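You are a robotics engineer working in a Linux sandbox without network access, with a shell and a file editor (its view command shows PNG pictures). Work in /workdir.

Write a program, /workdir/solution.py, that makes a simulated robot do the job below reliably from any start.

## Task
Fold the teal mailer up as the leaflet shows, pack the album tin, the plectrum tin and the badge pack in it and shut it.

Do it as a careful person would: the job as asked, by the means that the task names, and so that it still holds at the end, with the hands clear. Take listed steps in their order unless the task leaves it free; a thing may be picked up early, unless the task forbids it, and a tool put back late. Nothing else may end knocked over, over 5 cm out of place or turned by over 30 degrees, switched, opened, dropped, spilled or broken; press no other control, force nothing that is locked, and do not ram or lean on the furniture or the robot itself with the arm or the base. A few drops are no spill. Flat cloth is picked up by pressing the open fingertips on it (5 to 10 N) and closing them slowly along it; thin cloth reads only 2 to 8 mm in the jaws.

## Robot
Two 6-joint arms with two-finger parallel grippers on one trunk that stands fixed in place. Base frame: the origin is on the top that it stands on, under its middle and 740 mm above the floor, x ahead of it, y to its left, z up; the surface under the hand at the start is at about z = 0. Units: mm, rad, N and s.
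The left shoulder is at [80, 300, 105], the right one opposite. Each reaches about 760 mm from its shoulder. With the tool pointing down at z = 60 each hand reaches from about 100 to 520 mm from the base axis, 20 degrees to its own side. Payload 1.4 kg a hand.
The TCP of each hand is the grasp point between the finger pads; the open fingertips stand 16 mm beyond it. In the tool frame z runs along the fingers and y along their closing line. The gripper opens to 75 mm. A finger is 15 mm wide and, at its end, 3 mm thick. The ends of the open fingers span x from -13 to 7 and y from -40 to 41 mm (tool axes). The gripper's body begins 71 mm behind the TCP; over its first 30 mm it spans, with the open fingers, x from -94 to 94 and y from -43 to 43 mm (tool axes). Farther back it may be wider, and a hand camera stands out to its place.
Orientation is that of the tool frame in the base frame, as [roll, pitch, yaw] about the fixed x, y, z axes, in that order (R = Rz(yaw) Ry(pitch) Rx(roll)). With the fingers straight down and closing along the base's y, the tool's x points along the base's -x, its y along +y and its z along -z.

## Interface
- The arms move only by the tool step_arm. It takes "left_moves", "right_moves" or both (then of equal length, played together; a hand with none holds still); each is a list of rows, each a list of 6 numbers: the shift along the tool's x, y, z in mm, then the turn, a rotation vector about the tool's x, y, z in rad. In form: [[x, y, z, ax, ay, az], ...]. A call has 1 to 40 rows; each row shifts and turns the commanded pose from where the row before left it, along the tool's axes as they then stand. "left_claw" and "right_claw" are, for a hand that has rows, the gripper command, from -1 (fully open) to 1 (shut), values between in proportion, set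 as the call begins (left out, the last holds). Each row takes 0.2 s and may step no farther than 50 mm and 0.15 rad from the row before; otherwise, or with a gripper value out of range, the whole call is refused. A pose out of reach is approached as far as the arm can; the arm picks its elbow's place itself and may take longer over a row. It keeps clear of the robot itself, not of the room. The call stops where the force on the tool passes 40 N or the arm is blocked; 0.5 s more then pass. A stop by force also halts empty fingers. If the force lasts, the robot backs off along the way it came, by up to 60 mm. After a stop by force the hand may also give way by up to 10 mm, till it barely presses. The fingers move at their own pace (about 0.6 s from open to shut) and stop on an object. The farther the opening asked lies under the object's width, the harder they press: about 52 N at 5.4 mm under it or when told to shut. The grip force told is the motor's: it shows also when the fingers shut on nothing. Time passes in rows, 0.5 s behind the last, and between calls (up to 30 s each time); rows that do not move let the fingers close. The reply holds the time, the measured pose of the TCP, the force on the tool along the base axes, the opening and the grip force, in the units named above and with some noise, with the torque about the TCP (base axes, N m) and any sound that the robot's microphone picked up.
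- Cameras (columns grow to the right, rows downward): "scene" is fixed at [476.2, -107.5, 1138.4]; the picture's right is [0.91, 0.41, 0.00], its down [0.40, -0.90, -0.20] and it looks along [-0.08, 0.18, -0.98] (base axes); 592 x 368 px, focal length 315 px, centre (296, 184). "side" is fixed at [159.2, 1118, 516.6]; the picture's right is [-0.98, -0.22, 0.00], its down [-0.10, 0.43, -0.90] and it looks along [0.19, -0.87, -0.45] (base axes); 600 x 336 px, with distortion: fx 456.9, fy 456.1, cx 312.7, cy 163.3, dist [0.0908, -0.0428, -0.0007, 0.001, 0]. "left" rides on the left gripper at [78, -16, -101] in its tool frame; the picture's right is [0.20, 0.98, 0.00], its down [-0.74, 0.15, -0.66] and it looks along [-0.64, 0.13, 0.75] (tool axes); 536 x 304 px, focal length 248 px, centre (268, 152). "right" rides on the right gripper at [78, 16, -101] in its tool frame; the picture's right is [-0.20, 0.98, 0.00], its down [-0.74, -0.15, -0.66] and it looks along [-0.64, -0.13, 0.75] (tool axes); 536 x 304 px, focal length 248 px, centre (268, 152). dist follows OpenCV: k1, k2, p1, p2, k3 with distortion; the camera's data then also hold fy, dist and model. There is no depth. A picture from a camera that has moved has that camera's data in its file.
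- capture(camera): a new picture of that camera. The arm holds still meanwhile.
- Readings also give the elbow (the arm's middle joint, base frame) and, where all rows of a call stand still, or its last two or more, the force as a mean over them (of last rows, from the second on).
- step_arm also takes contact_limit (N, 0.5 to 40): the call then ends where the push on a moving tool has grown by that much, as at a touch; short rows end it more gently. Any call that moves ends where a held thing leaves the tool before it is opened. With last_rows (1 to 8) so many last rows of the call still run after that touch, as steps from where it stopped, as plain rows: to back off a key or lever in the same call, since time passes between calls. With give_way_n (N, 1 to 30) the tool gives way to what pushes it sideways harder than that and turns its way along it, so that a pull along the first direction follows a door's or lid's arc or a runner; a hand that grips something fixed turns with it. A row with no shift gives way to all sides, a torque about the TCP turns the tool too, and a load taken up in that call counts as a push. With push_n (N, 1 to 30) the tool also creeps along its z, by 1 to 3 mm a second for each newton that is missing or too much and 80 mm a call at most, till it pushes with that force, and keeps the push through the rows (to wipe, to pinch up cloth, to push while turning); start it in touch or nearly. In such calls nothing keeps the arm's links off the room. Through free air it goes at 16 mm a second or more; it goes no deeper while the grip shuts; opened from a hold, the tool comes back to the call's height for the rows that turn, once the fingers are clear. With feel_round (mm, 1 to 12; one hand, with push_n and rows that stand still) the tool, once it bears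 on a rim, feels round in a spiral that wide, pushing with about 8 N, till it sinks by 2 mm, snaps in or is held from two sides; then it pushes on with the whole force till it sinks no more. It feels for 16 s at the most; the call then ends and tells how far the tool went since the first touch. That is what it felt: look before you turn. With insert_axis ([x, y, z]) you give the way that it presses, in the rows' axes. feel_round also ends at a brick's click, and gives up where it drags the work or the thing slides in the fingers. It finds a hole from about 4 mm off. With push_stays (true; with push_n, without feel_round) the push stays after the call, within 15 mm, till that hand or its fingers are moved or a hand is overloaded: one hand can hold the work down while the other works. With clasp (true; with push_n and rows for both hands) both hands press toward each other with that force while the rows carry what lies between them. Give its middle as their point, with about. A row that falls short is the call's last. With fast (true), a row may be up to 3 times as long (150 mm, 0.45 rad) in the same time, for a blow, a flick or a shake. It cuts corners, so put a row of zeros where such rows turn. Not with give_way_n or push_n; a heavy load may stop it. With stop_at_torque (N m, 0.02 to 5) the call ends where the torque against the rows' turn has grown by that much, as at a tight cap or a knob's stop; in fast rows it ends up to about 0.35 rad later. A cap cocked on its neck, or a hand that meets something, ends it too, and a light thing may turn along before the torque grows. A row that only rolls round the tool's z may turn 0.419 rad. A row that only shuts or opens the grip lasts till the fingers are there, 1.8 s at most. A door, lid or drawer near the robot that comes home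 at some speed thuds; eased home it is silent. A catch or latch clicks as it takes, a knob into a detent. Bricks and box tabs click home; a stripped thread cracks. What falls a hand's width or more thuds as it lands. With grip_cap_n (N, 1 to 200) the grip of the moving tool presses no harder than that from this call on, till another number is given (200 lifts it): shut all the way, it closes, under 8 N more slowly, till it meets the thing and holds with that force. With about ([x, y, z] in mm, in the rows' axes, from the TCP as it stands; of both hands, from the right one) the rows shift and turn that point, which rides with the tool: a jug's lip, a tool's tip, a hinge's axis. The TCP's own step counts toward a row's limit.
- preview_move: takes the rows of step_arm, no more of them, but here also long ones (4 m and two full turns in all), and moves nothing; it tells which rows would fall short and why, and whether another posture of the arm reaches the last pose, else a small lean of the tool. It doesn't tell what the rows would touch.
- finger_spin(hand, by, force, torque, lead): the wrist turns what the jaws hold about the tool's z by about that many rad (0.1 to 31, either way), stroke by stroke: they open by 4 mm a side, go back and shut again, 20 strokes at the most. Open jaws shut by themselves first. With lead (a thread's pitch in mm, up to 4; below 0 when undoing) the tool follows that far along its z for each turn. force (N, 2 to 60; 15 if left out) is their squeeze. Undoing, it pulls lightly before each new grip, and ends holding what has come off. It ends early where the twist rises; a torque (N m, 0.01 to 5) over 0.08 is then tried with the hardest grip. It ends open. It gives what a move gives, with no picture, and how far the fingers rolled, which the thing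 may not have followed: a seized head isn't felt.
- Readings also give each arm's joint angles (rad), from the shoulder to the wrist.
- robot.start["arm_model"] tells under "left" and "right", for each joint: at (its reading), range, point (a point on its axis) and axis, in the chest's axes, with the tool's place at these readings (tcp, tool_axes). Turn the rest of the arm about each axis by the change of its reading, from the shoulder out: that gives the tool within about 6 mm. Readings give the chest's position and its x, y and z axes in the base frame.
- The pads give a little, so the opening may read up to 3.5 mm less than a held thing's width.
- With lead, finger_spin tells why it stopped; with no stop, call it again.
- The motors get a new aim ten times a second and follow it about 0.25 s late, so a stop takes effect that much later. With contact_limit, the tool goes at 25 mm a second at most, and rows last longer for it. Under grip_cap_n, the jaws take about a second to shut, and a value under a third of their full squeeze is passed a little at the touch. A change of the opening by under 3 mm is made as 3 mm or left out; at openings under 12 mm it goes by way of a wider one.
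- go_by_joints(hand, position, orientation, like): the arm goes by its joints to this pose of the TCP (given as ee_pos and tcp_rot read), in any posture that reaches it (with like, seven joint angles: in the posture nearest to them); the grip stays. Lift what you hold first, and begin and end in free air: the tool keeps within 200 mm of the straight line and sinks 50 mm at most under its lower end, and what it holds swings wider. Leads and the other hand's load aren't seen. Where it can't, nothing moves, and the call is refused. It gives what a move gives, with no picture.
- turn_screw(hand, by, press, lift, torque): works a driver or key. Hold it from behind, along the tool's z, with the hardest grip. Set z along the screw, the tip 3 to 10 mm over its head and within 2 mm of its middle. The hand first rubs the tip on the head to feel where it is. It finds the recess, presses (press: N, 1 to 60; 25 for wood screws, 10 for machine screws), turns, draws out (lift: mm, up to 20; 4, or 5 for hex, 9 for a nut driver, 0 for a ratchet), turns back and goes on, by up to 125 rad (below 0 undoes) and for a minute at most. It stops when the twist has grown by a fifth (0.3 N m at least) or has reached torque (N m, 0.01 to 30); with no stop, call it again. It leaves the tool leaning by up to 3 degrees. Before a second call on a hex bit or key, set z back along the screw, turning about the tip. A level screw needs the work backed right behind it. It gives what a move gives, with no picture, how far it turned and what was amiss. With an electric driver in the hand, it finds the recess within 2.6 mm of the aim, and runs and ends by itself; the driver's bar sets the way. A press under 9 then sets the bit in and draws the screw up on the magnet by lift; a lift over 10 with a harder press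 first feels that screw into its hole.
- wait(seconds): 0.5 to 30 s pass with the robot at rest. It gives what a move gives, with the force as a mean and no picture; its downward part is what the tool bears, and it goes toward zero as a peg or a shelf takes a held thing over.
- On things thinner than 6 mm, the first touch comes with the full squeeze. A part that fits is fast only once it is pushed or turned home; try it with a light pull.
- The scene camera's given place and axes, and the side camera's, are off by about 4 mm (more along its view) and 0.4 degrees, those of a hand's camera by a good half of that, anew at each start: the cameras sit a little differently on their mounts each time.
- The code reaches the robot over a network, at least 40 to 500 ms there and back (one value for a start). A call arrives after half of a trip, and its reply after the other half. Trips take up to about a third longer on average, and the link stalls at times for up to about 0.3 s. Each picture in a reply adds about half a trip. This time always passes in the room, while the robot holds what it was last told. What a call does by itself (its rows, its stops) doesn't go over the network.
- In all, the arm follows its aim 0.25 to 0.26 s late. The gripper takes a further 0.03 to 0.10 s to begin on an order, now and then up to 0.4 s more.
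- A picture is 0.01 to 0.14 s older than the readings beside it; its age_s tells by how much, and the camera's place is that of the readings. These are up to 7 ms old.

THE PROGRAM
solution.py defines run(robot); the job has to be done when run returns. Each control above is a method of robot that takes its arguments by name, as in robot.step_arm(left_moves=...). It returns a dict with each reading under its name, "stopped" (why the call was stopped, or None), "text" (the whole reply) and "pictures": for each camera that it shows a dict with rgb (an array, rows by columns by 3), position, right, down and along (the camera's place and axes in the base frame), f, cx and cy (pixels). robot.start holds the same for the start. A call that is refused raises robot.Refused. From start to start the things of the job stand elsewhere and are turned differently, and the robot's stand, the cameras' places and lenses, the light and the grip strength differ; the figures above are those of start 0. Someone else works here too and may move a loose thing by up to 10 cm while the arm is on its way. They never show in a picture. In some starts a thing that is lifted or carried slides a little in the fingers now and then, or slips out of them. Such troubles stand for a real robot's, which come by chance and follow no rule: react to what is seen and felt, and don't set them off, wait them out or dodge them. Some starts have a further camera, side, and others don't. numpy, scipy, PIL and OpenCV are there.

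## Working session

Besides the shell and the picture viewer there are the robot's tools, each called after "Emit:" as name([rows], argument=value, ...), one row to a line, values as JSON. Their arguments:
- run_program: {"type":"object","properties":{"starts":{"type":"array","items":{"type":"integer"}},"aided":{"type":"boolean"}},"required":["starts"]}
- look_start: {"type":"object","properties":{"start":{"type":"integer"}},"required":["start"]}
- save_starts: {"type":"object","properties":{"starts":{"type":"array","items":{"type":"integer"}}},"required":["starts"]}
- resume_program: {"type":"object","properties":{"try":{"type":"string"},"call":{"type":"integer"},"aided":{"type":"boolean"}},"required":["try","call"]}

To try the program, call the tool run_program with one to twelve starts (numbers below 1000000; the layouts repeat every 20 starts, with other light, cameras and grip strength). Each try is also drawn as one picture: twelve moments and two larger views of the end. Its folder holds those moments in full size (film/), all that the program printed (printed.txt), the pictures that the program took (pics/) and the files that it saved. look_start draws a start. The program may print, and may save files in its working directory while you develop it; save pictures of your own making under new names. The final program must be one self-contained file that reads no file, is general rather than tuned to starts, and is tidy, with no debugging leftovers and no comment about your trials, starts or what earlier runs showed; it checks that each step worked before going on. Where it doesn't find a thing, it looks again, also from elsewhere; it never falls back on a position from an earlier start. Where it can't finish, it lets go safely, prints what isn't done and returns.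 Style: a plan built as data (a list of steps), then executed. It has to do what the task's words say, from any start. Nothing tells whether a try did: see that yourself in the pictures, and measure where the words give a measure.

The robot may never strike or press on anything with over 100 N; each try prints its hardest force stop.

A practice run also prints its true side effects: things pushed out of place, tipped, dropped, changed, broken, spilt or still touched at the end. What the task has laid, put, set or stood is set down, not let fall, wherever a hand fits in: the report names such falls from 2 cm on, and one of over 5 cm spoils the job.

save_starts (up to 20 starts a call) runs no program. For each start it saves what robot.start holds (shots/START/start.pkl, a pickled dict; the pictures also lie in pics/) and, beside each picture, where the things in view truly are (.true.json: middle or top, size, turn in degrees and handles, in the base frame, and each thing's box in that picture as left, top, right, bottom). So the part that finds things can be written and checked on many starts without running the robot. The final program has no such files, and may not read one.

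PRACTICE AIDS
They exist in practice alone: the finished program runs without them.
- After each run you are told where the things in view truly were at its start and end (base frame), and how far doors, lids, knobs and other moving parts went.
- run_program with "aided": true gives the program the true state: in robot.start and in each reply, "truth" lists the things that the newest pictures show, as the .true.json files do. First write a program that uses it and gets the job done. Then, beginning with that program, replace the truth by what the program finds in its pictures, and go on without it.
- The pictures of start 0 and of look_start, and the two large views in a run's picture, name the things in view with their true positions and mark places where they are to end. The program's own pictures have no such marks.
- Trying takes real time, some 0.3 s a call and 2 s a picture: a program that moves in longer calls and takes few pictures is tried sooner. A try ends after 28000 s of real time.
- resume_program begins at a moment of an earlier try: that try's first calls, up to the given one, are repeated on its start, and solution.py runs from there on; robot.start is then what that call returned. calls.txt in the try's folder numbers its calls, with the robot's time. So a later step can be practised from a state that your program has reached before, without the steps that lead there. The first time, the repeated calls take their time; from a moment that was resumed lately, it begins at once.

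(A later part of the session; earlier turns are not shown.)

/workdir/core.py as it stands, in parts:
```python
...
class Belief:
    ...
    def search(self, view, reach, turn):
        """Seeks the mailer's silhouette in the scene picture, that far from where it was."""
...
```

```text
truly, at the end (base frame, mm): teal mailer middle [319.0, -20.0, 2.0], turned -91.0 degrees; album tin middle [329.0, -20.0, 11.0], turned 179.0 degrees; teal mailer inside top [323.0, -20.0, 3.0], turned -91.0 degrees; plectrum tin middle [152.0, -115.0, 24.0], turned -23.0 degrees; badge pack middle [402.0, -345.0, 8.0], turned 6.0 degrees; teal mailer right front ear middle [284.0, -114.0, 37.0], turned to 89.5 degrees (shut 90.0, open 0.0); teal mailer right wall top middle [318.0, -115.0, 75.0], turned to 80.6 degrees (shut 90.0, open 0.0); teal mailer right inner wall middle [318.0, -111.0, 40.0], turned to 98.7 degrees (shut 90.0, open 0.0); teal mailer right outer wall middle [318.0, -118.0, 38.0], turned to 89.7 degrees (shut 90.0, open 0.0); teal mailer front wall middle [260.0, -19.0, 38.0], turned to 89.0 degrees (shut 90.0, open 0.0); teal mailer right back ear middle [351.0, -115.0, 37.0], turned to 89.5 degrees (shut 90.0, open 0.0); teal mailer right lid wing middle [379.0, -135.0, 132.0], turned to 0.7 degrees (shut 90.0, open 0.0); teal mailer lid middle [381.0, -21.0, 132.0], turned to -1.3 degrees (shut 90.0, open 0.0); teal mailer back wall middle [379.0, -21.0, 38.0], turned to 89.1 degrees (shut 90.0, open 0.0); teal mailer left front ear middle [288.0, 76.0, 37.0], turned to 89.5 degrees (shut 90.0, open 0.0); teal mailer tuck flap middle [374.0, -21.0, 221.0], turned to 19.3 degrees (shut 90.0, open 0.0)
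truly, parts that move: teal mailer right front ear turns from 90 (shut) to 0 (open) degrees: -0 at the start, -32.1 to 163.8 on the way, 89.5 at the end; teal mailer front wall turns from 90 (shut) to 0 (open) degrees: 0 at the start, 0 to 148.7 on the way, 89 at the end; teal mailer right outer wall turns from 90 (shut) to 0 (open) degrees: -0 at the start, -0.1 to 90.3 on the way, 89.7 at the end; teal mailer right wall top turns from 90 (shut) to 0 (open) degrees: 0 at the start, 0 to 97 on the way, 80.6 at the end; teal mailer right inner wall turns from 90 (shut) to 0 (open) degrees: 0 at the start, -0.1 to 111.9 on the way, 98.7 at the end; teal mailer right back ear turns from 90 (shut) to 0 (open) degrees: 0 at the start, -52.7 to 171.9 on the way, 89.5 at the end; teal mailer left lid wing turns from 90 (shut) to 0 (open) degrees: 0 at the start, -1.8 to 0.2 on the way, -1.2 at the end; teal mailer left front ear turns from 90 (shut) to 0 (open) degrees: -0 at the start, -32.1 to 162.8 on the way, 89.5 at the end
!586 the right hand cannot reach [123. 478.  50.].
!613 the right hand cannot reach [129. 487.  50.].
!653 the right hand cannot reach [134. 488.  50.].
FAILED pack the plectrum tin
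653 F=89 B=89 T=19 lFE=90 lBE=90 lO=90 lW=80 lI=99 rFE=90 rBE=90 rO=90 rW=81 rI=99 @319,-20,0,-91

start 272: the program ran to its end; ended at 943 s after 510 calls; force stops 0; side effects: none; picture: runs/073_start272/film.png
truly, at the start (base frame, mm): teal mailer middle [218.0, 58.0, 2.0], turned -3.0 degrees; album tin middle [245.0, -298.0, 8.0], turned -18.0 degrees; teal mailer inside top [218.0, 62.0, 3.0], turned -3.0 degrees; plectrum tin middle [413.0, -234.0, 8.0], turned 92.0 degrees; badge pack middle [429.0, -117.0, 8.0], turned 34.0 degrees; teal mailer right lid wing middle [342.0, 240.0, 2.0], turned to 0.0 degrees (shut 90.0, open 0.0); teal mailer right back ear middle [344.0, 145.0, 2.0], turned to 0.0 degrees (shut 90.0, open 0.0); teal mailer tuck flap middle [233.0, 337.0, 2.0], turned to -0.0 degrees (shut 90.0, open 0.0); teal mailer lid middle [228.0, 247.0, 2.0], turned to -0.0 degrees (shut 90.0, open 0.0); mailer leaflet middle [629.0, 405.0, 133.0], turned -90.0 degrees; teal mailer back wall middle [223.0, 153.0, 2.0], turned to -0.0 degrees (shut 90.0, open 0.0); teal mailer right wall top middle [392.0, 48.0, 2.0], turned to 0.0 degrees (shut 90.0, open 0.0); teal mailer right outer wall middle [352.0, 50.0, 2.0], turned to -0.0 degrees (shut 90.0, open 0.0); teal mailer right inner wall middle [431.0, 46.0, 2.0], turned to 0.0 degrees (shut 90.0, open 0.0); teal mailer right front ear middle [334.0, -43.0, 2.0], turned to -0.0 degrees (shut 90.0, open 0.0); teal mailer left lid wing middle [114.0, 253.0, 2.0], turned to 0.0 degrees (shut 90.0, open 0.0)
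truly, at the end (base frame, mm): teal mailer middle [346.0, -34.0, 2.0], turned -89.0 degrees; teal mailer inside top [350.0, -34.0, 3.0], turned -89.0 degrees; plectrum tin middle [356.0, -32.0, 27.0], turned -179.0 degrees; badge pack middle [357.0, -32.0, 43.0], turned 2.0 degrees; bench video light middle [296.0, 710.0, 257.0], turned 54.0 degrees; teal mailer right wall top middle [348.0, -129.0, 75.0], turned to 81.0 degrees (shut 90.0, open 0.0); teal mailer right front ear middle [315.0, -130.0, 37.0], turned to 89.5 degrees (shut 90.0, open 0.0); teal mailer right outer wall middle [348.0, -132.0, 38.0], turned to 89.7 degrees (shut 90.0, open 0.0); teal mailer right inner wall middle [348.0, -125.0, 40.0], turned to 98.4 degrees (shut 90.0, open 0.0); teal mailer right lid wing middle [350.0, -121.0, 45.0], turned to 89.2 degrees (shut 90.0, open 0.0); mailer leaflet middle [629.0, 405.0, 133.0], turned -90.0 degrees; teal mailer right back ear middle [380.0, -128.0, 36.0], turned to 89.5 degrees (shut 90.0, open 0.0); teal mailer left wall top middle [344.0, 61.0, 75.0], turned to 80.0 degrees (shut 90.0, open 0.0); teal mailer left outer wall middle [344.0, 65.0, 38.0], turned to 89.7 degrees (shut 90.0, open 0.0); teal mailer left front ear middle [311.0, 60.0, 37.0], turned to 89.5 degrees (shut 90.0, open 0.0); teal mailer left inner wall middle [344.0, 58.0, 40.0], turned to 99.3 degrees (shut 90.0, open 0.0)
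truly, parts that move: teal mailer right lid wing turns from 90 (shut) to 0 (open) degrees: 0 at the start, 0 to 106.5 on the way, 89.2 at the end; teal mailer right back ear turns from 90 (shut) to 0 (open) degrees: 0 at the start, -33.7 to 172 on the way, 89.5 at the end; teal mailer tuck flap turns from 90 (shut) to 0 (open) degrees: -0 at the start, -0 to 128.7 on the way, 88.4 at the end; teal mailer lid turns from 90 (shut) to 0 (open) degrees: -0 at the start, -1 to 91.3 on the way, 91.3 at the end; teal mailer back wall turns from 90 (shut) to 0 (open) degrees: -0 at the start, -0 to 150.4 on the way, 91 at the end; teal mailer right wall top turns from 90 (shut) to 0 (open) degrees: 0 at the start, 0 to 98 on the way, 81 at the end; teal mailer right outer wall turns from 90 (shut) to 0 (open) degrees: -0 at the start, -0 to 90.3 on the way, 89.7 at the end; teal mailer right inner wall turns from 90 (shut) to 0 (open) degrees: 0 at the start, -0.1 to 111.1 on the way, 98.4 at the end
!28 emulated: the held thing left the tool.
!47 emulated: the held thing left the tool.
!392 emulated: the held thing left the tool.
!433 emulated: the held thing left the tool.
510 F=89 B=91 L=91 T=88 lFE=90 lBE=90 lWg=103 lO=90 lW=80 lI=99 rFE=90 rBE=90 rWg=89 rO=90 rW=81 rI=98 @346,-34,0,-89

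start 274: the program ran to its end; ended at 920 s after 514 calls; force stops 0; side effects: mo album was dropped, not set down; album tin was let fall 11 cm into its place; picture: runs/073_start274/film.png
truly, at the start (base frame, mm): teal mailer middle [185.0, 136.0, 2.0], turned 175.0 degrees; album tin middle [243.0, -288.0, 8.0], turned -178.0 degrees; teal mailer inside top [185.0, 132.0, 3.0], turned 175.0 degrees; plectrum tin middle [354.0, -378.0, 8.0], turned 104.0 degrees; badge pack middle [346.0, -175.0, 8.0], turned -4.0 degrees; teal mailer left front ear middle [314.0, 220.0, 2.0], turned to -0.0 degrees (shut 90.0, open 0.0); teal mailer left inner wall middle [399.0, 119.0, 2.0], turned to 0.0 degrees (shut 90.0, open 0.0); teal mailer left wall top middle [360.0, 122.0, 2.0], turned to 0.0 degrees (shut 90.0, open 0.0); teal mailer left outer wall middle [320.0, 125.0, 2.0], turned to -0.0 degrees (shut 90.0, open 0.0); mailer leaflet middle [579.0, 455.0, 133.0], turned -90.0 degrees; teal mailer front wall middle [193.0, 231.0, 2.0], turned to 0.0 degrees (shut 90.0, open 0.0); teal mailer left lid wing middle [284.0, -62.0, 2.0], turned to 0.0 degrees (shut 90.0, open 0.0); teal mailer left back ear middle [299.0, 32.0, 2.0], turned to 0.0 degrees (shut 90.0, open 0.0); teal mailer tuck flap middle [163.0, -143.0, 2.0], turned to -0.0 degrees (shut 90.0, open 0.0); teal mailer right front ear middle [72.0, 240.0, 2.0], turned to -0.0 degrees (shut 90.0, open 0.0); teal mailer lid middle [170.0, -53.0, 2.0], turned to -0.0 degrees (shut 90.0, open 0.0)
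truly, at the end (base frame, mm): teal mailer middle [319.0, -31.0, 2.0], turned -91.0 degrees; album tin middle [328.0, -49.0, 11.0], turned 59.0 degrees; teal mailer inside top [323.0, -31.0, 3.0], turned -91.0 degrees; plectrum tin middle [472.0, -408.0, 8.0], turned 167.0 degrees; badge pack middle [364.0, -420.0, 8.0], turned 0.0 degrees; teal mailer right lid wing middle [378.0, -146.0, 132.0], turned to 1.3 degrees (shut 90.0, open 0.0); teal mailer right wall top middle [318.0, -126.0, 75.0], turned to 80.0 degrees (shut 90.0, open 0.0); teal mailer right outer wall middle [318.0, -129.0, 38.0], turned to 89.7 degrees (shut 90.0, open 0.0); teal mailer right inner wall middle [318.0, -122.0, 40.0], turned to 99.3 degrees (shut 90.0, open 0.0); teal mailer right back ear middle [351.0, -126.0, 37.0], turned to 89.5 degrees (shut 90.0, open 0.0); teal mailer lid middle [380.0, -32.0, 132.0], turned to 0.0 degrees (shut 90.0, open 0.0); teal mailer tuck flap middle [368.0, -32.0, 220.0], turned to 23.2 degrees (shut 90.0, open 0.0); teal mailer front wall middle [260.0, -30.0, 38.0], turned to 89.0 degrees (shut 90.0, open 0.0); teal mailer back wall middle [379.0, -32.0, 38.0], turned to 89.2 degrees (shut 90.0, open 0.0); mailer leaflet middle [579.0, 455.0, 133.0], turned -90.0 degrees; teal mailer left wall top middle [321.0, 64.0, 75.0], turned to 80.6 degrees (shut 90.0, open 0.0)
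truly, parts that move: teal mailer left front ear turns from 90 (shut) to 0 (open) degrees: -0 at the start, -34.2 to 168.7 on the way, 89.5 at the end; teal mailer left inner wall turns from 90 (shut) to 0 (open) degrees: 0 at the start, -0.1 to 102.6 on the way, 98.8 at the end; teal mailer left wall top turns from 90 (shut) to 0 (open) degrees: 0 at the start, 0 to 98.2 on the way, 80.6 at the end; teal mailer left outer wall turns from 90 (shut) to 0 (open) degrees: -0 at the start, -0.1 to 89.8 on the way, 89.7 at the end; teal mailer front wall turns from 90 (shut) to 0 (open) degrees: 0 at the start, 0 to 149.4 on the way, 89 at the end; teal mailer left lid wing turns from 90 (shut) to 0 (open) degrees: 0 at the start, -0.7 to 0.8 on the way, -0.6 at the end; teal mailer left back ear turns from 90 (shut) to 0 (open) degrees: 0 at the start, -35.2 to 170.2 on the way, 89.5 at the end; teal mailer tuck flap turns from 90 (shut) to 0 (open) degrees: -0 at the start, -0 to 53.6 on the way, 23.2 at the end
!462 the album tin is not to be seen.
!488 the album tin is not to be seen.
!514 the album tin is not to be seen.
FAILED pack the album tin
514 F=89 B=89 T=23 lFE=90 lBE=90 lO=90 lW=81 lI=99 rFE=90 rBE=90 rO=90 rW=80 rI=99 @319,-31,0,-91

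start 275: the program ran to its end; ended at 989 s after 548 calls; force stops 0; side effects: none; picture: runs/073_start275/film.png
truly, at the start (base frame, mm): teal mailer middle [346.0, 16.0, 2.0], turned 37.0 degrees; album tin middle [278.0, -255.0, 8.0], turned -164.0 degrees; teal mailer inside top [343.0, 20.0, 3.0], turned 37.0 degrees; plectrum tin middle [376.0, -351.0, 8.0], turned 163.0 degrees; badge pack middle [472.0, -194.0, 8.0], turned -41.0 degrees; teal mailer right lid wing middle [322.0, 236.0, 2.0], turned to 0.0 degrees (shut 90.0, open 0.0); teal mailer right back ear middle [385.0, 165.0, 2.0], turned to 0.0 degrees (shut 90.0, open 0.0); teal mailer left front ear middle [306.0, -132.0, 2.0], turned to -0.0 degrees (shut 90.0, open 0.0); teal mailer right inner wall middle [516.0, 146.0, 2.0], turned to 0.0 degrees (shut 90.0, open 0.0); teal mailer right wall top middle [485.0, 122.0, 2.0], turned to 0.0 degrees (shut 90.0, open 0.0); teal mailer right outer wall middle [453.0, 98.0, 2.0], turned to -0.0 degrees (shut 90.0, open 0.0); teal mailer lid middle [231.0, 167.0, 2.0], turned to -0.0 degrees (shut 90.0, open 0.0); teal mailer tuck flap middle [176.0, 239.0, 2.0], turned to -0.0 degrees (shut 90.0, open 0.0); teal mailer back wall middle [288.0, 93.0, 2.0], turned to -0.0 degrees (shut 90.0, open 0.0); teal mailer front wall middle [403.0, -59.0, 2.0], turned to 0.0 degrees (shut 90.0, open 0.0); teal mailer left outer wall middle [238.0, -65.0, 2.0], turned to -0.0 degrees (shut 90.0, open 0.0)
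truly, at the end (base frame, mm): teal mailer middle [309.0, -22.0, 2.0], turned -89.0 degrees; album tin middle [317.0, -24.0, 11.0], turned -179.0 degrees; teal mailer inside top [313.0, -22.0, 3.0], turned -89.0 degrees; plectrum tin middle [319.0, -22.0, 27.0], turned -180.0 degrees; badge pack middle [321.0, -24.0, 43.0], turned 0.0 degrees; teal mailer right wall top middle [310.0, -117.0, 75.0], turned to 80.5 degrees (shut 90.0, open 0.0); teal mailer right front ear middle [277.0, -117.0, 37.0], turned to 89.5 degrees (shut 90.0, open 0.0); teal mailer right outer wall middle [310.0, -120.0, 38.0], turned to 89.7 degrees (shut 90.0, open 0.0); teal mailer right inner wall middle [310.0, -113.0, 40.0], turned to 98.8 degrees (shut 90.0, open 0.0); teal mailer right lid wing middle [311.0, -109.0, 45.0], turned to 89.2 degrees (shut 90.0, open 0.0); teal mailer right back ear middle [342.0, -116.0, 36.0], turned to 89.5 degrees (shut 90.0, open 0.0); mailer leaflet middle [629.0, 505.0, 133.0], turned -90.0 degrees; teal mailer left wall top middle [307.0, 73.0, 75.0], turned to 80.3 degrees (shut 90.0, open 0.0); teal mailer left outer wall middle [307.0, 77.0, 38.0], turned to 89.7 degrees (shut 90.0, open 0.0); teal mailer left front ear middle [274.0, 73.0, 37.0], turned to 89.5 degrees (shut 90.0, open 0.0); teal mailer left inner wall middle [307.0, 70.0, 40.0], turned to 99.1 degrees (shut 90.0, open 0.0)
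truly, parts that move: teal mailer right lid wing turns from 90 (shut) to 0 (open) degrees: 0 at the start, 0 to 106.8 on the way, 89.2 at the end; teal mailer right back ear turns from 90 (shut) to 0 (open) degrees: 0 at the start, -36.1 to 172 on the way, 89.5 at the end; teal mailer left front ear turns from 90 (shut) to 0 (open) degrees: -0 at the start, -40.7 to 163.8 on the way, 89.5 at the end; teal mailer right inner wall turns from 90 (shut) to 0 (open) degrees: 0 at the start, 0 to 109.3 on the way, 98.8 at the end; teal mailer right wall top turns from 90 (shut) to 0 (open) degrees: 0 at the start, 0 to 96.8 on the way, 80.5 at the end; teal mailer right outer wall turns from 90 (shut) to 0 (open) degrees: -0 at the start, -0.1 to 90.3 on the way, 89.7 at the end; teal mailer lid turns from 90 (shut) to 0 (open) degrees: -0 at the start, -2.1 to 91.3 on the way, 91.3 at the end; teal mailer tuck flap turns from 90 (shut) to 0 (open) degrees: -0 at the start, -0 to 126 on the way, 88.4 at the end
!386 emulated: the held thing left the tool.
!457 emulated: the held thing left the tool.
548 F=89 B=91 L=91 T=88 lFE=90 lBE=90 lWg=103 lO=90 lW=80 lI=99 rFE=90 rBE=90 rWg=89 rO=90 rW=80 rI=99 @309,-22,0,-89

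start 276: the program ran to its end; ended at 808 s after 499 calls; force stops 0; side effects: mo picks was dropped, not set down; plectrum tin was let fall 6 cm into its place; picture: runs/073_start276/film.png
truly, at the start (base frame, mm): teal mailer middle [371.0, 120.0, 2.0], turned 13.0 degrees; album tin middle [261.0, -226.0, 8.0], turned 121.0 degrees; teal mailer inside top [370.0, 124.0, 3.0], turned 13.0 degrees; plectrum tin middle [377.0, -272.0, 8.0], turned 107.0 degrees; badge pack middle [506.0, -113.0, 8.0], turned 86.0 degrees; teal mailer right lid wing middle [440.0, 330.0, 2.0], turned to 0.0 degrees (shut 90.0, open 0.0); teal mailer lid middle [328.0, 305.0, 2.0], turned to -0.0 degrees (shut 90.0, open 0.0); teal mailer back wall middle [349.0, 213.0, 2.0], turned to -0.0 degrees (shut 90.0, open 0.0); teal mailer right back ear middle [468.0, 239.0, 2.0], turned to 0.0 degrees (shut 90.0, open 0.0); teal mailer tuck flap middle [308.0, 393.0, 2.0], turned to -0.0 degrees (shut 90.0, open 0.0); teal mailer left lid wing middle [217.0, 279.0, 2.0], turned to 0.0 degrees (shut 90.0, open 0.0); teal mailer right outer wall middle [502.0, 150.0, 2.0], turned to -0.0 degrees (shut 90.0, open 0.0); teal mailer left back ear middle [231.0, 184.0, 2.0], turned to 0.0 degrees (shut 90.0, open 0.0); teal mailer right wall top middle [541.0, 159.0, 2.0], turned to 0.0 degrees (shut 90.0, open 0.0); teal mailer right inner wall middle [579.0, 168.0, 2.0], turned to 0.0 degrees (shut 90.0, open 0.0); teal mailer left outer wall middle [239.0, 90.0, 2.0], turned to -0.0 degrees (shut 90.0, open 0.0)
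truly, at the end (base frame, mm): teal mailer middle [330.0, -6.0, 2.0], turned -91.0 degrees; album tin middle [340.0, -8.0, 11.0], turned 179.0 degrees; teal mailer inside top [334.0, -6.0, 3.0], turned -91.0 degrees; plectrum tin middle [297.0, -56.0, 21.0], turned 87.0 degrees; badge pack middle [289.0, -415.0, 8.0], turned 1.0 degrees; teal mailer right lid wing middle [389.0, -122.0, 132.0], turned to 1.0 degrees (shut 90.0, open 0.0); teal mailer right wall top middle [329.0, -101.0, 75.0], turned to 80.1 degrees (shut 90.0, open 0.0); teal mailer right outer wall middle [329.0, -105.0, 38.0], turned to 89.7 degrees (shut 90.0, open 0.0); teal mailer right inner wall middle [329.0, -98.0, 40.0], turned to 99.2 degrees (shut 90.0, open 0.0); teal mailer right back ear middle [362.0, -102.0, 37.0], turned to 89.5 degrees (shut 90.0, open 0.0); teal mailer lid middle [391.0, -7.0, 132.0], turned to -0.5 degrees (shut 90.0, open 0.0); teal mailer tuck flap middle [383.0, -7.0, 221.0], turned to 17.9 degrees (shut 90.0, open 0.0); teal mailer front wall middle [272.0, -5.0, 38.0], turned to 90.2 degrees (shut 90.0, open 0.0); teal mailer back wall middle [390.0, -7.0, 38.0], turned to 89.3 degrees (shut 90.0, open 0.0); teal mailer left wall top middle [332.0, 89.0, 75.0], turned to 80.5 degrees (shut 90.0, open 0.0); teal mailer left inner wall middle [332.0, 85.0, 40.0], turned to 98.8 degrees (shut 90.0, open 0.0)
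truly, parts that move: teal mailer right lid wing turns from 90 (shut) to 0 (open) degrees: 0 at the start, 0 to 1.1 on the way, 1 at the end; teal mailer lid turns from 90 (shut) to 0 (open) degrees: -0 at the start, -1 to 9 on the way, -0.5 at the end; teal mailer back wall turns from 90 (shut) to 0 (open) degrees: -0 at the start, -0 to 152.9 on the way, 89.3 at the end; teal mailer right back ear turns from 90 (shut) to 0 (open) degrees: 0 at the start, -43 to 171.8 on the way, 89.5 at the end; teal mailer tuck flap turns from 90 (shut) to 0 (open) degrees: -0 at the start, -0 to 40.4 on the way, 17.9 at the end; teal mailer left lid wing turns from 90 (shut) to 0 (open) degrees: 0 at the start, -1.6 to 0.1 on the way, -1.1 at the end; teal mailer right outer wall turns from 90 (shut) to 0 (open) degrees: -0 at the start, -0 to 90.3 on the way, 89.7 at the end; teal mailer left back ear turns from 90 (shut) to 0 (open) degrees: 0 at the start, -43 to 172 on the way, 89.5 at the end
!423 the plectrum tin is not to be seen.
!473 the plectrum tin is not to be seen.
!499 the plectrum tin is not to be seen.
FAILED pack the plectrum tin
499 F=90 B=89 T=18 lFE=90 lBE=90 lO=90 lW=80 lI=99 rFE=90 rBE=90 rO=90 rW=80 rI=99 @330,-6,0,-91

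start 278: the program ran to its end; ended at 1015 s after 595 calls; force stops 1, the hardest at 40 N; side effects: none; picture: runs/073_start278/film.png
truly, at the start (base frame, mm): teal mailer middle [296.0, 179.0, 2.0], turned 179.0 degrees; album tin middle [244.0, -201.0, 8.0], turned -85.0 degrees; teal mailer inside top [296.0, 175.0, 3.0], turned 179.0 degrees; plectrum tin middle [445.0, -129.0, 8.0], turned -108.0 degrees; badge pack middle [585.0, -63.0, 8.0], turned 80.0 degrees; teal mailer left front ear middle [419.0, 271.0, 2.0], turned to -0.0 degrees (shut 90.0, open 0.0); teal mailer front wall middle [298.0, 274.0, 2.0], turned to 0.0 degrees (shut 90.0, open 0.0); teal mailer left outer wall middle [431.0, 176.0, 2.0], turned to -0.0 degrees (shut 90.0, open 0.0); teal mailer left wall top middle [471.0, 175.0, 2.0], turned to 0.0 degrees (shut 90.0, open 0.0); teal mailer left inner wall middle [510.0, 174.0, 2.0], turned to 0.0 degrees (shut 90.0, open 0.0); teal mailer left back ear middle [415.0, 82.0, 2.0], turned to 0.0 degrees (shut 90.0, open 0.0); teal mailer right front ear middle [177.0, 276.0, 2.0], turned to -0.0 degrees (shut 90.0, open 0.0); teal mailer tuck flap middle [290.0, -101.0, 2.0], turned to -0.0 degrees (shut 90.0, open 0.0); teal mailer back wall middle [294.0, 83.0, 2.0], turned to -0.0 degrees (shut 90.0, open 0.0); teal mailer right outer wall middle [161.0, 182.0, 2.0], turned to -0.0 degrees (shut 90.0, open 0.0); teal mailer left lid wing middle [406.0, -13.0, 2.0], turned to 0.0 degrees (shut 90.0, open 0.0)
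truly, at the end (base frame, mm): teal mailer middle [329.0, -17.0, 2.0], turned -90.0 degrees; album tin middle [338.0, -22.0, 11.0], turned -180.0 degrees; teal mailer inside top [333.0, -17.0, 3.0], turned -90.0 degrees; plectrum tin middle [340.0, -18.0, 27.0], turned 1.0 degrees; badge pack middle [342.0, -17.0, 43.0], turned 1.0 degrees; teal mailer right wall top middle [329.0, -112.0, 75.0], turned to 80.4 degrees (shut 90.0, open 0.0); teal mailer right front ear middle [297.0, -113.0, 37.0], turned to 89.5 degrees (shut 90.0, open 0.0); teal mailer right outer wall middle [330.0, -116.0, 38.0], turned to 89.7 degrees (shut 90.0, open 0.0); teal mailer right inner wall middle [329.0, -109.0, 40.0], turned to 98.9 degrees (shut 90.0, open 0.0); mailer leaflet middle [629.0, 505.0, 133.0], turned -90.0 degrees; teal mailer right lid wing middle [331.0, -105.0, 45.0], turned to 89.2 degrees (shut 90.0, open 0.0); teal mailer left wall top middle [328.0, 78.0, 75.0], turned to 81.0 degrees (shut 90.0, open 0.0); teal mailer left front ear middle [295.0, 78.0, 37.0], turned to 89.5 degrees (shut 90.0, open 0.0); teal mailer left outer wall middle [328.0, 81.0, 38.0], turned to 89.7 degrees (shut 90.0, open 0.0); teal mailer left inner wall middle [328.0, 74.0, 40.0], turned to 98.4 degrees (shut 90.0, open 0.0); teal mailer left back ear middle [360.0, 78.0, 36.0], turned to 89.5 degrees (shut 90.0, open 0.0)
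truly, parts that move: teal mailer left front ear turns from 90 (shut) to 0 (open) degrees: -0 at the start, -39.1 to 166.8 on the way, 89.5 at the end; teal mailer front wall turns from 90 (shut) to 0 (open) degrees: 0 at the start, 0 to 150.7 on the way, 89.3 at the end; teal mailer left outer wall turns from 90 (shut) to 0 (open) degrees: -0 at the start, -0.4 to 90.3 on the way, 89.7 at the end; teal mailer left wall top turns from 90 (shut) to 0 (open) degrees: 0 at the start, 0 to 98.2 on the way, 81 at the end; teal mailer left inner wall turns from 90 (shut) to 0 (open) degrees: 0 at the start, 0 to 110.9 on the way, 98.4 at the end; teal mailer left back ear turns from 90 (shut) to 0 (open) degrees: 0 at the start, -39.3 to 163 on the way, 89.5 at the end; teal mailer right front ear turns from 90 (shut) to 0 (open) degrees: -0 at the start, -39.1 to 170.9 on the way, 89.5 at the end; teal mailer tuck flap turns from 90 (shut) to 0 (open) degrees: -0 at the start, -0 to 122.6 on the way, 88.4 at the end
!438 emulated: the held thing left the tool.
!491 emulated: the held thing left the tool.
595 F=89 B=91 L=91 T=88 lFE=90 lBE=90 lWg=103 lO=90 lW=81 lI=98 rFE=90 rBE=90 rWg=89 rO=90 rW=80 rI=99 @329,-17,0,-90

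start 279: the program ran to its end; ended at 1116 s after 581 calls; force stops 0; side effects: none; picture: runs/073_start279/film.png
truly, at the start (base frame, mm): teal mailer middle [268.0, 130.0, 2.0], turned -114.0 degrees; album tin middle [531.0, -295.0, 8.0], turned -3.0 degrees; teal mailer inside top [271.0, 128.0, 3.0], turned -114.0 degrees; plectrum tin middle [295.0, -163.0, 8.0], turned -131.0 degrees; badge pack middle [494.0, -134.0, 8.0], turned -35.0 degrees; teal mailer left inner wall middle [355.0, 325.0, 2.0], turned to 0.0 degrees (shut 90.0, open 0.0); teal mailer left wall top middle [339.0, 290.0, 2.0], turned to 0.0 degrees (shut 90.0, open 0.0); teal mailer left outer wall middle [323.0, 253.0, 2.0], turned to -0.0 degrees (shut 90.0, open 0.0); teal mailer left back ear middle [403.0, 202.0, 2.0], turned to 0.0 degrees (shut 90.0, open 0.0); teal mailer left lid wing middle [487.0, 157.0, 2.0], turned to 0.0 degrees (shut 90.0, open 0.0); teal mailer left front ear middle [232.0, 279.0, 2.0], turned to -0.0 degrees (shut 90.0, open 0.0); teal mailer back wall middle [355.0, 91.0, 2.0], turned to -0.0 degrees (shut 90.0, open 0.0); teal mailer lid middle [441.0, 53.0, 2.0], turned to -0.0 degrees (shut 90.0, open 0.0); teal mailer front wall middle [181.0, 169.0, 2.0], turned to -0.0 degrees (shut 90.0, open 0.0); teal mailer right lid wing middle [394.0, -52.0, 2.0], turned to 0.0 degrees (shut 90.0, open 0.0); mailer leaflet middle [629.0, 505.0, 133.0], turned -90.0 degrees
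truly, at the end (base frame, mm): teal mailer middle [332.0, -18.0, 2.0], turned -92.0 degrees; album tin middle [339.0, -18.0, 11.0], turned -2.0 degrees; teal mailer inside top [336.0, -18.0, 3.0], turned -92.0 degrees; plectrum tin middle [340.0, -18.0, 27.0], turned 178.0 degrees; badge pack middle [338.0, -19.0, 43.0], turned -4.0 degrees; teal mailer right wall top middle [328.0, -113.0, 75.0], turned to 80.3 degrees (shut 90.0, open 0.0); teal mailer right outer wall middle [328.0, -117.0, 38.0], turned to 89.7 degrees (shut 90.0, open 0.0); teal mailer right front ear middle [295.0, -112.0, 37.0], turned to 89.5 degrees (shut 90.0, open 0.0); teal mailer right inner wall middle [328.0, -109.0, 40.0], turned to 99.1 degrees (shut 90.0, open 0.0); teal mailer right lid wing middle [330.0, -106.0, 45.0], turned to 89.2 degrees (shut 90.0, open 0.0); teal mailer right back ear middle [360.0, -114.0, 36.0], turned to 89.5 degrees (shut 90.0, open 0.0); mailer leaflet middle [629.0, 505.0, 133.0], turned -90.0 degrees; teal mailer left wall top middle [335.0, 77.0, 75.0], turned to 80.3 degrees (shut 90.0, open 0.0); teal mailer left front ear middle [303.0, 78.0, 37.0], turned to 89.5 degrees (shut 90.0, open 0.0); teal mailer left outer wall middle [336.0, 80.0, 38.0], turned to 89.7 degrees (shut 90.0, open 0.0); teal mailer left inner wall middle [335.0, 73.0, 40.0], turned to 99.1 degrees (shut 90.0, open 0.0)
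truly, parts that move: teal mailer left inner wall turns from 90 (shut) to 0 (open) degrees: 0 at the start, -0.1 to 108.2 on the way, 99.1 at the end; teal mailer left wall top turns from 90 (shut) to 0 (open) degrees: 0 at the start, 0 to 98.1 on the way, 80.3 at the end; teal mailer left outer wall turns from 90 (shut) to 0 (open) degrees: -0 at the start, -0.1 to 90.3 on the way, 89.7 at the end; teal mailer left back ear turns from 90 (shut) to 0 (open) degrees: 0 at the start, -35.1 to 171.8 on the way, 89.5 at the end; teal mailer left lid wing turns from 90 (shut) to 0 (open) degrees: 0 at the start, -6.1 to 172 on the way, 103.2 at the end; teal mailer left front ear turns from 90 (shut) to 0 (open) degrees: -0 at the start, -32.7 to 166.6 on the way, 89.5 at the end; teal mailer back wall turns from 90 (shut) to 0 (open) degrees: -0 at the start, -0 to 150.7 on the way, 91 at the end; teal mailer lid turns from 90 (shut) to 0 (open) degrees: -0 at the start, -2.1 to 91.3 on the way, 91.3 at the end
!446 emulated: the held thing left the tool.
!496 emulated: the held thing left the tool.
581 F=89 B=91 L=91 T=88 lFE=90 lBE=90 lWg=103 lO=90 lW=80 lI=99 rFE=90 rBE=90 rWg=89 rO=90 rW=80 rI=99 @332,-18,0,-92
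```

```bash
cd /workdir; cp -r src tmp/src_073; cp core.py tmp/core_073.py; python - <<'E'
import glob,re
for f in sorted(glob.glob('runs/073*/log.txt')):
    L=[l for l in open(f) if '##' in l]; o=f[5:17]
    for a,b in zip(L,L[1:]):
        m=re.search(r'fold in the (left|right) (back|front) ear',a)
        g=lambda l,k:(re.search(r' %s=(-?\d+)'%k,l) or [0,'0'])[1]
        n=int(b.split()[0])-int(a.split()[0])
        if m: h=m[1][0]; k=h+m[2][0].upper()+'E'; o+=f" {k}:{g(b,k)}(B{g(b,'B')},{n})"
        if 'roll' in a: o+=f' roll {n}'
    print(o)
E
grep -H '!!\|leant' runs/073*/log.txt | grep -v emulated | cut -c6-190
```

```text
073_start261 lBE:84(B70,26) lFE:88(B71,13) rBE:91(B62,18) rFE:87(B64,10) roll 42 roll 46
073_start263 lBE:91(B68,12) lFE:90(B68,10) rBE:90(B68,15) rFE:90(B68,10) roll 38 roll 40
073_start266 lBE:91(B73,12) lFE:88(B74,13) rBE:90(B68,15) rFE:86(B68,10) roll 42 roll 43
073_start268 lBE:85(B70,27) lFE:84(B72,10) rBE:90(B68,16) rFE:87(B68,10) roll 41 roll 34
073_start270 lBE:91(B71,12) lFE:89(B72,10) rBE:91(B65,15) rFE:90(B66,10) roll 49 roll 35
073_start271 lBE:88(B75,12) lFE:84(B76,10) rBE:89(B62,18) rFE:84(B68,10) roll 39 roll 30
073_start272 lBE:89(B67,12) lFE:86(B68,10) rBE:90(B63,15) rFE:87(B64,10) roll 42 roll 37
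073_start274 lBE:89(B69,12) lFE:88(B70,10) rBE:90(B63,15) rFE:90(B65,16) roll 39 roll 35
073_start275 lBE:83(B70,28) lFE:85(B70,10) rBE:90(B65,15) rFE:90(B65,13) roll 39 roll 43
073_start276 lBE:90(B71,12) lFE:82(B72,10) rBE:89(B69,15) rFE:84(B70,10) roll 38 roll 34
073_start278 lBE:84(B72,25) lFE:86(B72,13) rBE:90(B67,15) rFE:89(B67,10) roll 45 roll 31
073_start279 lBE:90(B68,12) lFE:87(B69,13) rBE:91(B59,15) rFE:86(B64,10) roll 39 roll 51
073_start270/log.txt:435 !! Trying to pack the badge pack: stopped in row 7 (right hand): the force on the tool passed its limit at 48 N (the readings are from after the stop); the comm
073_start270/log.txt:449 !! Trying to pack the badge pack: stopped in row 8 (right hand): the force on the tool passed its limit at 48 N (the readings are from after the stop); the comm
073_start271/log.txt:37 !! Trying to lay the things aside: stopped in row 1 (right hand): the held thing left the tool; the commanded pose is now the measured one.
073_start271/log.txt:480 !! Trying to pack the album tin: the album tin does not get between the fingers.
073_start271/log.txt:513 !! Trying to pack the album tin: the album tin does not get between the fingers.
073_start271/log.txt:586 !! Trying to pack the plectrum tin: the right hand cannot reach [123. 478.  50.].
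073_start271/log.txt:613 !! Trying to pack the plectrum tin: the right hand cannot reach [129. 487.  50.].
073_start271/log.txt:653 !! Trying to pack the plectrum tin: the right hand cannot reach [134. 488.  50.].
073_start274/log.txt:462 !! Trying to pack the album tin: the album tin is not to be seen.
073_start274/log.txt:488 !! Trying to pack the album tin: the album tin is not to be seen.
073_start274/log.txt:514 !! Trying to pack the album tin: the album tin is not to be seen.
073_start276/log.txt:423 !! Trying to pack the plectrum tin: the plectrum tin is not to be seen.
073_start276/log.txt:473 !! Trying to pack the plectrum tin: the plectrum tin is not to be seen.
073_start276/log.txt:499 !! Trying to pack the plectrum tin: the plectrum tin is not to be seen.
```

```bash
cd /workdir; for s in 271 274 276 270; do echo "=== $s"; n=$(grep 'DROP' runs/073_start$s/log.txt | awk '$1>300' | head -1 | cut -d' ' -f1); SKIP='vantage  |go_home>travel|LOOK|>grip|CALL|locate>travel' W=170 ./L 073_start$s $((n-3)) $((n+130)) | sed -E 's/ stops so far.*//; s/ F=.* @/ @/' | awk '/fold the left wing/{exit} {print}' | head -48; done
```

```text
=== 271
437 pick  r[374,53,43] e[-1,-2,-3] F[1,1,-4] 
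440    DROP album tin 3 8 album[283,42,8|-84] plect[389,178,8|-89] badge[302,26,24|137]
441 travel  r[265,27,83] e[65,37,-30] F[1,2,-1] 
441 !! Trying to pack the album tin: emulated: the held thing left the tool.
450    PICK album tin 1 album[283,43,8|-84] plect[389,179,8|-89] badge[302,27,24|137]
452 take_aim>travel  r[280,-16,90] e[-2,0,2] F[1,1,2] w74.6/0 
457 take_aim>travel  r[293,-12,87] e[-3,0,-1] F[1,1,2] w74.6/0 
458    AIM album tin [285.  45.   8.] 100 worth 15 album[283,43,8|-84] plect[389,179,8|-89] badge[302,27,24|137]
459 pick  r[285,45,16] e[-2,8,12] F[2,0,11] w74.6/0 
460 pick  r[285,35,74] e[-2,-1,0] F[0,0,-2] 
466 take_aim>travel  r[274,-8,89] e[0,0,0] F[2,2,1] w74.6/0 
467    AIM album tin [267.  48.   8.] 97 worth 15 album[264,48,8|-85] plect[387,180,8|-89] badge[307,45,18|95]
468 pick  r[273,50,15] e[5,11,11] F[0,-1,8] w74.6/0 
469 pick  r[270,38,73] e[2,0,-1] F[0,1,-2] 
475 take_aim>travel  r[274,-7,90] e[0,1,1] F[1,3,2] w74.6/0 
476    AIM album tin [268.  47.   8.] 95 worth 15 album[265,47,8|-85] plect[389,179,8|-89] badge[316,53,8|95]
477 pick  r[268,46,15] e[-1,9,11] F[0,-2,10] w74.6/0 
478 pick  r[269,38,73] e[0,0,-1] F[0,-2,-3] 
480 !! Trying to pack the album tin: the album tin does not get between the fingers.
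488    PICK album tin 1 album[265,46,8|-85] plect[389,177,8|-89] badge[316,59,8|95]
490 take_aim>travel  r[274,-13,88] e[-1,-1,-1] F[0,2,2] w74.6/0 
491    AIM album tin [268.  46.   8.] 94 worth 15 album[265,46,8|-85] plect[389,177,8|-89] badge[316,59,8|95]
492 pick  r[268,46,15] e[0,9,11] F[1,-3,10] w74.6/0 
493 pick  r[270,37,73] e[1,0,-1] F[-1,-3,-3] 
499 take_aim>travel  r[271,-9,88] e[-1,0,0] F[1,2,1] w74.6/0 
500    AIM album tin [268.  45.   8.] 94 worth 15 album[264,46,8|-85] plect[389,177,8|-89] badge[317,63,8|96]
501 pick  r[268,44,15] e[0,7,11] F[1,-1,9] w74.6/0 
502 pick  r[269,36,74] e[1,0,0] F[0,0,-3] 
508 take_aim>travel  r[273,-8,88] e[0,1,-1] F[3,5,3] w74.6/0 
509    AIM album tin [268.  46.   8.] 95 worth 15 album[264,47,8|-85] plect[389,178,8|-89] badge[318,71,8|97]
510 pick  r[268,45,14] e[0,8,10] F[2,-4,8] w74.6/0 
511 pick  r[269,36,72] e[0,-1,-2] F[0,0,-3] 
513 !! Trying to pack the album tin: the album tin does not get between the fingers.
521    PICK album tin 1 album[265,46,8|-85] plect[389,178,8|-89] badge[320,81,8|97]
523 take_aim>travel  r[272,-12,87] e[-3,-1,-1] F[0,2,1] w74.6/0 
524    AIM album tin [268.  47.   8.] 94 worth 14 album[265,46,8|-85] plect[389,178,8|-89] badge[320,81,8|97]
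525 pick  r[268,42,10] e[-1,4,6] F[0,-1,8] w74.6/0 
526 pick  r[268,37,73] e[0,0,-1] F[-1,0,-2] 
532 take_aim>travel  r[272,-11,90] e[-2,-1,1] F[1,4,2] w74.6/0 
533    AIM album tin [267.  46.   8.] 95 worth 15 album[264,46,8|-85] plect[389,177,8|-89] badge[320,87,8|97]
534 pick  r[267,36,4] e[-1,-1,0] F[1,0,3] w74.6/0 
536 pick  r[267,34,45] e[-1,-3,-1] F[2,-1,-3] 
537 travel  r[199,-12,111] e[-1,-1,-2] F[1,1,-2] 
538 approach>travel  r[0,-42,114] e[0,-1,-1] F[5,-1,-3] 
541 set_down  r[1,2,7] e[0,-1,1] F[1,-3,1] 
543 pack  r[-1,-37,111] e[-1,0,-4] F[-1,1,-2] 
544 ## pack the plectrum tin t=817 @319,-20,0,-91 18:57
548    PICK plectrum tin 1 album[-3,10,11|-90] plect[390,178,8|-89] badge[321,88,8|97]
=== 274
431 travel  r[199,-14,112] e[-1,-3,-2] F[2,-1,-1] 
434    DROP album tin 21 29 album[21,15,11|151] plect[375,171,8|-101] badge[391,63,8|92]
435 approach>travel  r[58,-42,122] e[58,-2,6] F[1,0,-1] 
435 !! Trying to pack the album tin: emulated: the held thing left the tool.
462 !! Trying to pack the album tin: the album tin is not to be seen.
488 !! Trying to pack the album tin: the album tin is not to be seen.
514 !! Trying to pack the album tin: the album tin is not to be seen.
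514 ## END t=919 cpu=80 @319,-31,0,-91
=== 276
354 pick  r[392,162,40] e[0,-1,-6] F[1,0,-3] 
357    DROP album tin 6 11 album[246,82,8|-89] plect[388,64,8|-88] badge[394,-32,8|92]
358 travel  r[235,54,102] e[35,63,-11] F[0,3,0] 
358 !! Trying to pack the album tin: emulated: the held thing left the tool.
367    PICK album tin 1 album[246,83,8|-89] plect[388,65,8|-88] badge[394,-31,8|92]
369 take_aim>travel  r[252,20,88] e[-1,-2,0] F[1,2,0] w74.6/0 
370    AIM album tin [253.  80.   8.] -89 worth 15 album[246,83,8|-89] plect[388,65,8|-88] badge[394,-31,8|92]
371 pick  r[254,70,4] e[1,-1,0] F[1,0,3] w74.6/0 
373 pick  r[254,68,43] e[1,-3,-3] F[0,-4,-4] 
374 travel  r[201,-12,111] e[1,-3,-2] F[2,0,-4] 
375 approach>travel  r[0,-42,113] e[0,-2,-2] F[3,-1,-2] 
378 set_down  r[2,1,6] e[2,-3,0] F[2,-2,0] 
380 pack  r[-1,-36,112] e[-1,0,-3] F[-2,3,-1] 
381 ## pack the plectrum tin t=686 @329,-16,0,-90 18:53
385    PICK plectrum tin 1 album[-4,11,11|-89] plect[389,63,8|-88] badge[394,-33,8|92]
387 take_aim>travel  r[392,-2,91] e[-1,0,2] F[0,4,0] w75.0/0 
388    AIM plectrum tin [395.  60.   8.] 91 worth 15 album[-4,11,11|-89] plect[389,63,8|-88] badge[394,-33,8|92]
389 pick  r[395,51,3] e[0,0,-1] F[1,0,4] w68.0/0 
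391 pick  r[395,49,44] e[0,-1,-2] F[0,0,-4] 
392 travel  r[200,-9,112] e[0,0,0] F[0,2,-1] 
395    DROP plectrum tin 14 16 album[-4,11,11|-89] plect[45,-30,21|179] badge[394,-33,8|92]
396 approach>travel  r[-1,-39,113] e[-1,0,-2] F[2,-1,-2] 
396 !! Trying to pack the plectrum tin: emulated: the held thing left the tool.
423 !! Trying to pack the plectrum tin: the plectrum tin is not to be seen.
437    PICK plectrum tin 1 album[-4,11,11|-89] plect[45,-30,21|179] badge[394,-31,8|92]
448 take_aim>travel  r[106,-23,105] e[0,-1,-3] F[1,-3,-2] w74.8/0 
449    AIM plectrum tin [ 49. -25.  27.] -177 worth 3 album[-4,11,11|-89] plect[45,-30,21|179] badge[394,-31,8|92]
450 pick  r[62,-25,68] e[4,-1,45] F[9,1,33] w67.8/0 @330,-6,0,-91
451 pick  r[59,-25,99] e[1,-1,6] F[3,-4,-4] 
473 !! Trying to pack the plectrum tin: the plectrum tin is not to be seen.
=== 270
342 pick  r[391,69,45] e[-2,-1,-1] F[0,0,-3] 
345    DROP album tin 5 9 album[259,44,8|-93] plect[391,189,8|92] badge[397,-27,8|92]
346 travel  r[234,20,102] e[34,29,-13] F[0,1,1] 
346 !! Trying to pack the album tin: emulated: the held thing left the tool.
355    PICK album tin 1 album[258,45,8|-93] plect[391,190,8|92] badge[396,-26,8|92]
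357 take_aim>travel  r[252,-17,91] e[-3,0,2] F[0,3,3] w75.1/0 
358    AIM album tin [257.  43.   8.] -92 worth 15 album[258,45,8|-93] plect[391,190,8|92] badge[396,-26,8|92]
359 pick  r[258,34,4] e[1,0,1] F[-1,-2,1] w75.1/0 
361 pick  r[259,32,44] e[2,-2,-2] F[-1,2,-1] 
362 travel  r[200,-11,112] e[0,-1,-2] F[1,1,-3] 
363 approach>travel  r[0,-41,112] e[0,-2,-4] F[6,-1,-4] 
366 set_down  r[1,3,7] e[1,0,1] F[1,-3,2] 
368 pack  r[-1,-37,114] e[-1,-2,-2] F[1,0,-3] T=19
369 ## pack the plectrum tin t=812 @319,-26,0,-91 18:57
373    PICK plectrum tin 1 album[2,13,11|-90] plect[392,188,8|92] badge[396,-28,8|92]
375 take_aim>travel  r[396,125,90] e[3,0,1] F[0,1,1] w75.1/0 
376    AIM plectrum tin [390. 186.   8.] 93 worth 15 album[2,13,11|-90] plect[392,188,8|92] badge[396,-28,8|92]
377 pick  r[388,176,4] e[-2,-1,0] F[0,-1,2] w68.1/0 
379 pick  r[388,175,42] e[-2,-2,-4] F[0,1,-2] 
382    DROP plectrum tin 1 11 album[2,13,11|-90] plect[363,173,8|94] badge[396,-28,8|92]
383 travel  r[331,147,67] e[131,157,-47] F[1,3,0] 
383 !! Trying to pack the plectrum tin: emulated: the held thing left the tool.
392    PICK plectrum tin 1 album[2,13,11|-90] plect[363,173,8|94] badge[396,-28,8|92]
394 take_aim>travel  r[365,111,88] e[-1,-1,-1] F[0,1,1] w75.1/0 
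395    AIM plectrum tin [361. 171.   8.] 94 worth 15 album[2,13,11|-90] plect[363,173,8|94] badge[396,-28,8|92]
396 pick  r[359,162,4] e[-2,0,0] F[0,1,2] w68.1/0 
398 pick  r[360,161,43] e[-2,-1,-3] F[0,0,-3] 
399 travel  r[199,-10,113] e[-1,-2,0] F[0,3,1] 
400 approach>travel  r[-1,-38,113] e[-1,0,-2] F[0,0,0] 
403 set_down  r[3,4,21] e[3,-1,-2] F[2,-2,0] 
405 pack  r[0,-34,113] e[0,0,-2] F[0,2,0] 
406 ## pack the badge pack t=877 @319,-26,0,-91 18:58
410    PICK badge pack 1 album[2,13,11|-90] plect[3,14,27|90] badge[396,-29,8|92]
412 take_aim>travel  r[383,-57,107] e[0,0,-1] F[3,2,3] w75.1/0 
413 take_aim>travel  r[393,-89,89] e[1,0,0] F[1,1,1] w75.1/0 
414    AIM badge pack [395. -19.   8.] 92 worth 15 album[2,13,11|-90] plect[3,14,27|90] badge[396,-29,8|92]
415 pick  r[395,-27,2] e[-1,1,-2] F[2,0,5] w65.1/0 
417 pick  r[395,-29,45] e[0,-1,-1] F[0,1,-2] 
418 travel  r[200,-7,111] e[0,1,-1] F[1,1,-1] 
421    DROP badge pack 5 11 album[2,13,11|-90] plect[3,14,27|90] badge[129,-33,8|91]
422 approach>travel  r[107,-30,112] e[107,7,-2] F[2,-1,-2] 
422 !! Trying to pack the badge pack: emulated: the held thing left the tool.
431    PICK badge pack 12 album[2,13,11|-90] plect[3,14,27|90] badge[129,-33,8|91]
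433 take_aim>travel  r[122,-66,90] e[-1,-2,0] F[-2,4,2] w75.1/0 
434    AIM badge pack [128. -30.   8.] 91 worth 1 album[2,13,11|-90] plect[3,14,27|90] badge[129,-33,8|91]
435 pick  r[125,-61,70] e[-3,-33,66] F[1,-1,5] w64.8/0 rW=93 rI=86 @315,-29,0,-92
435 !! Trying to pack the badge pack: stopped in row 7 (right hand): the force on the tool passed its limit at 48 N (the readings are from after the stop); the commanded 
437 back_out  r[123,-57,82] e[0,6,-8] F[-2,2,-1]  @335,-25,0,-95
```

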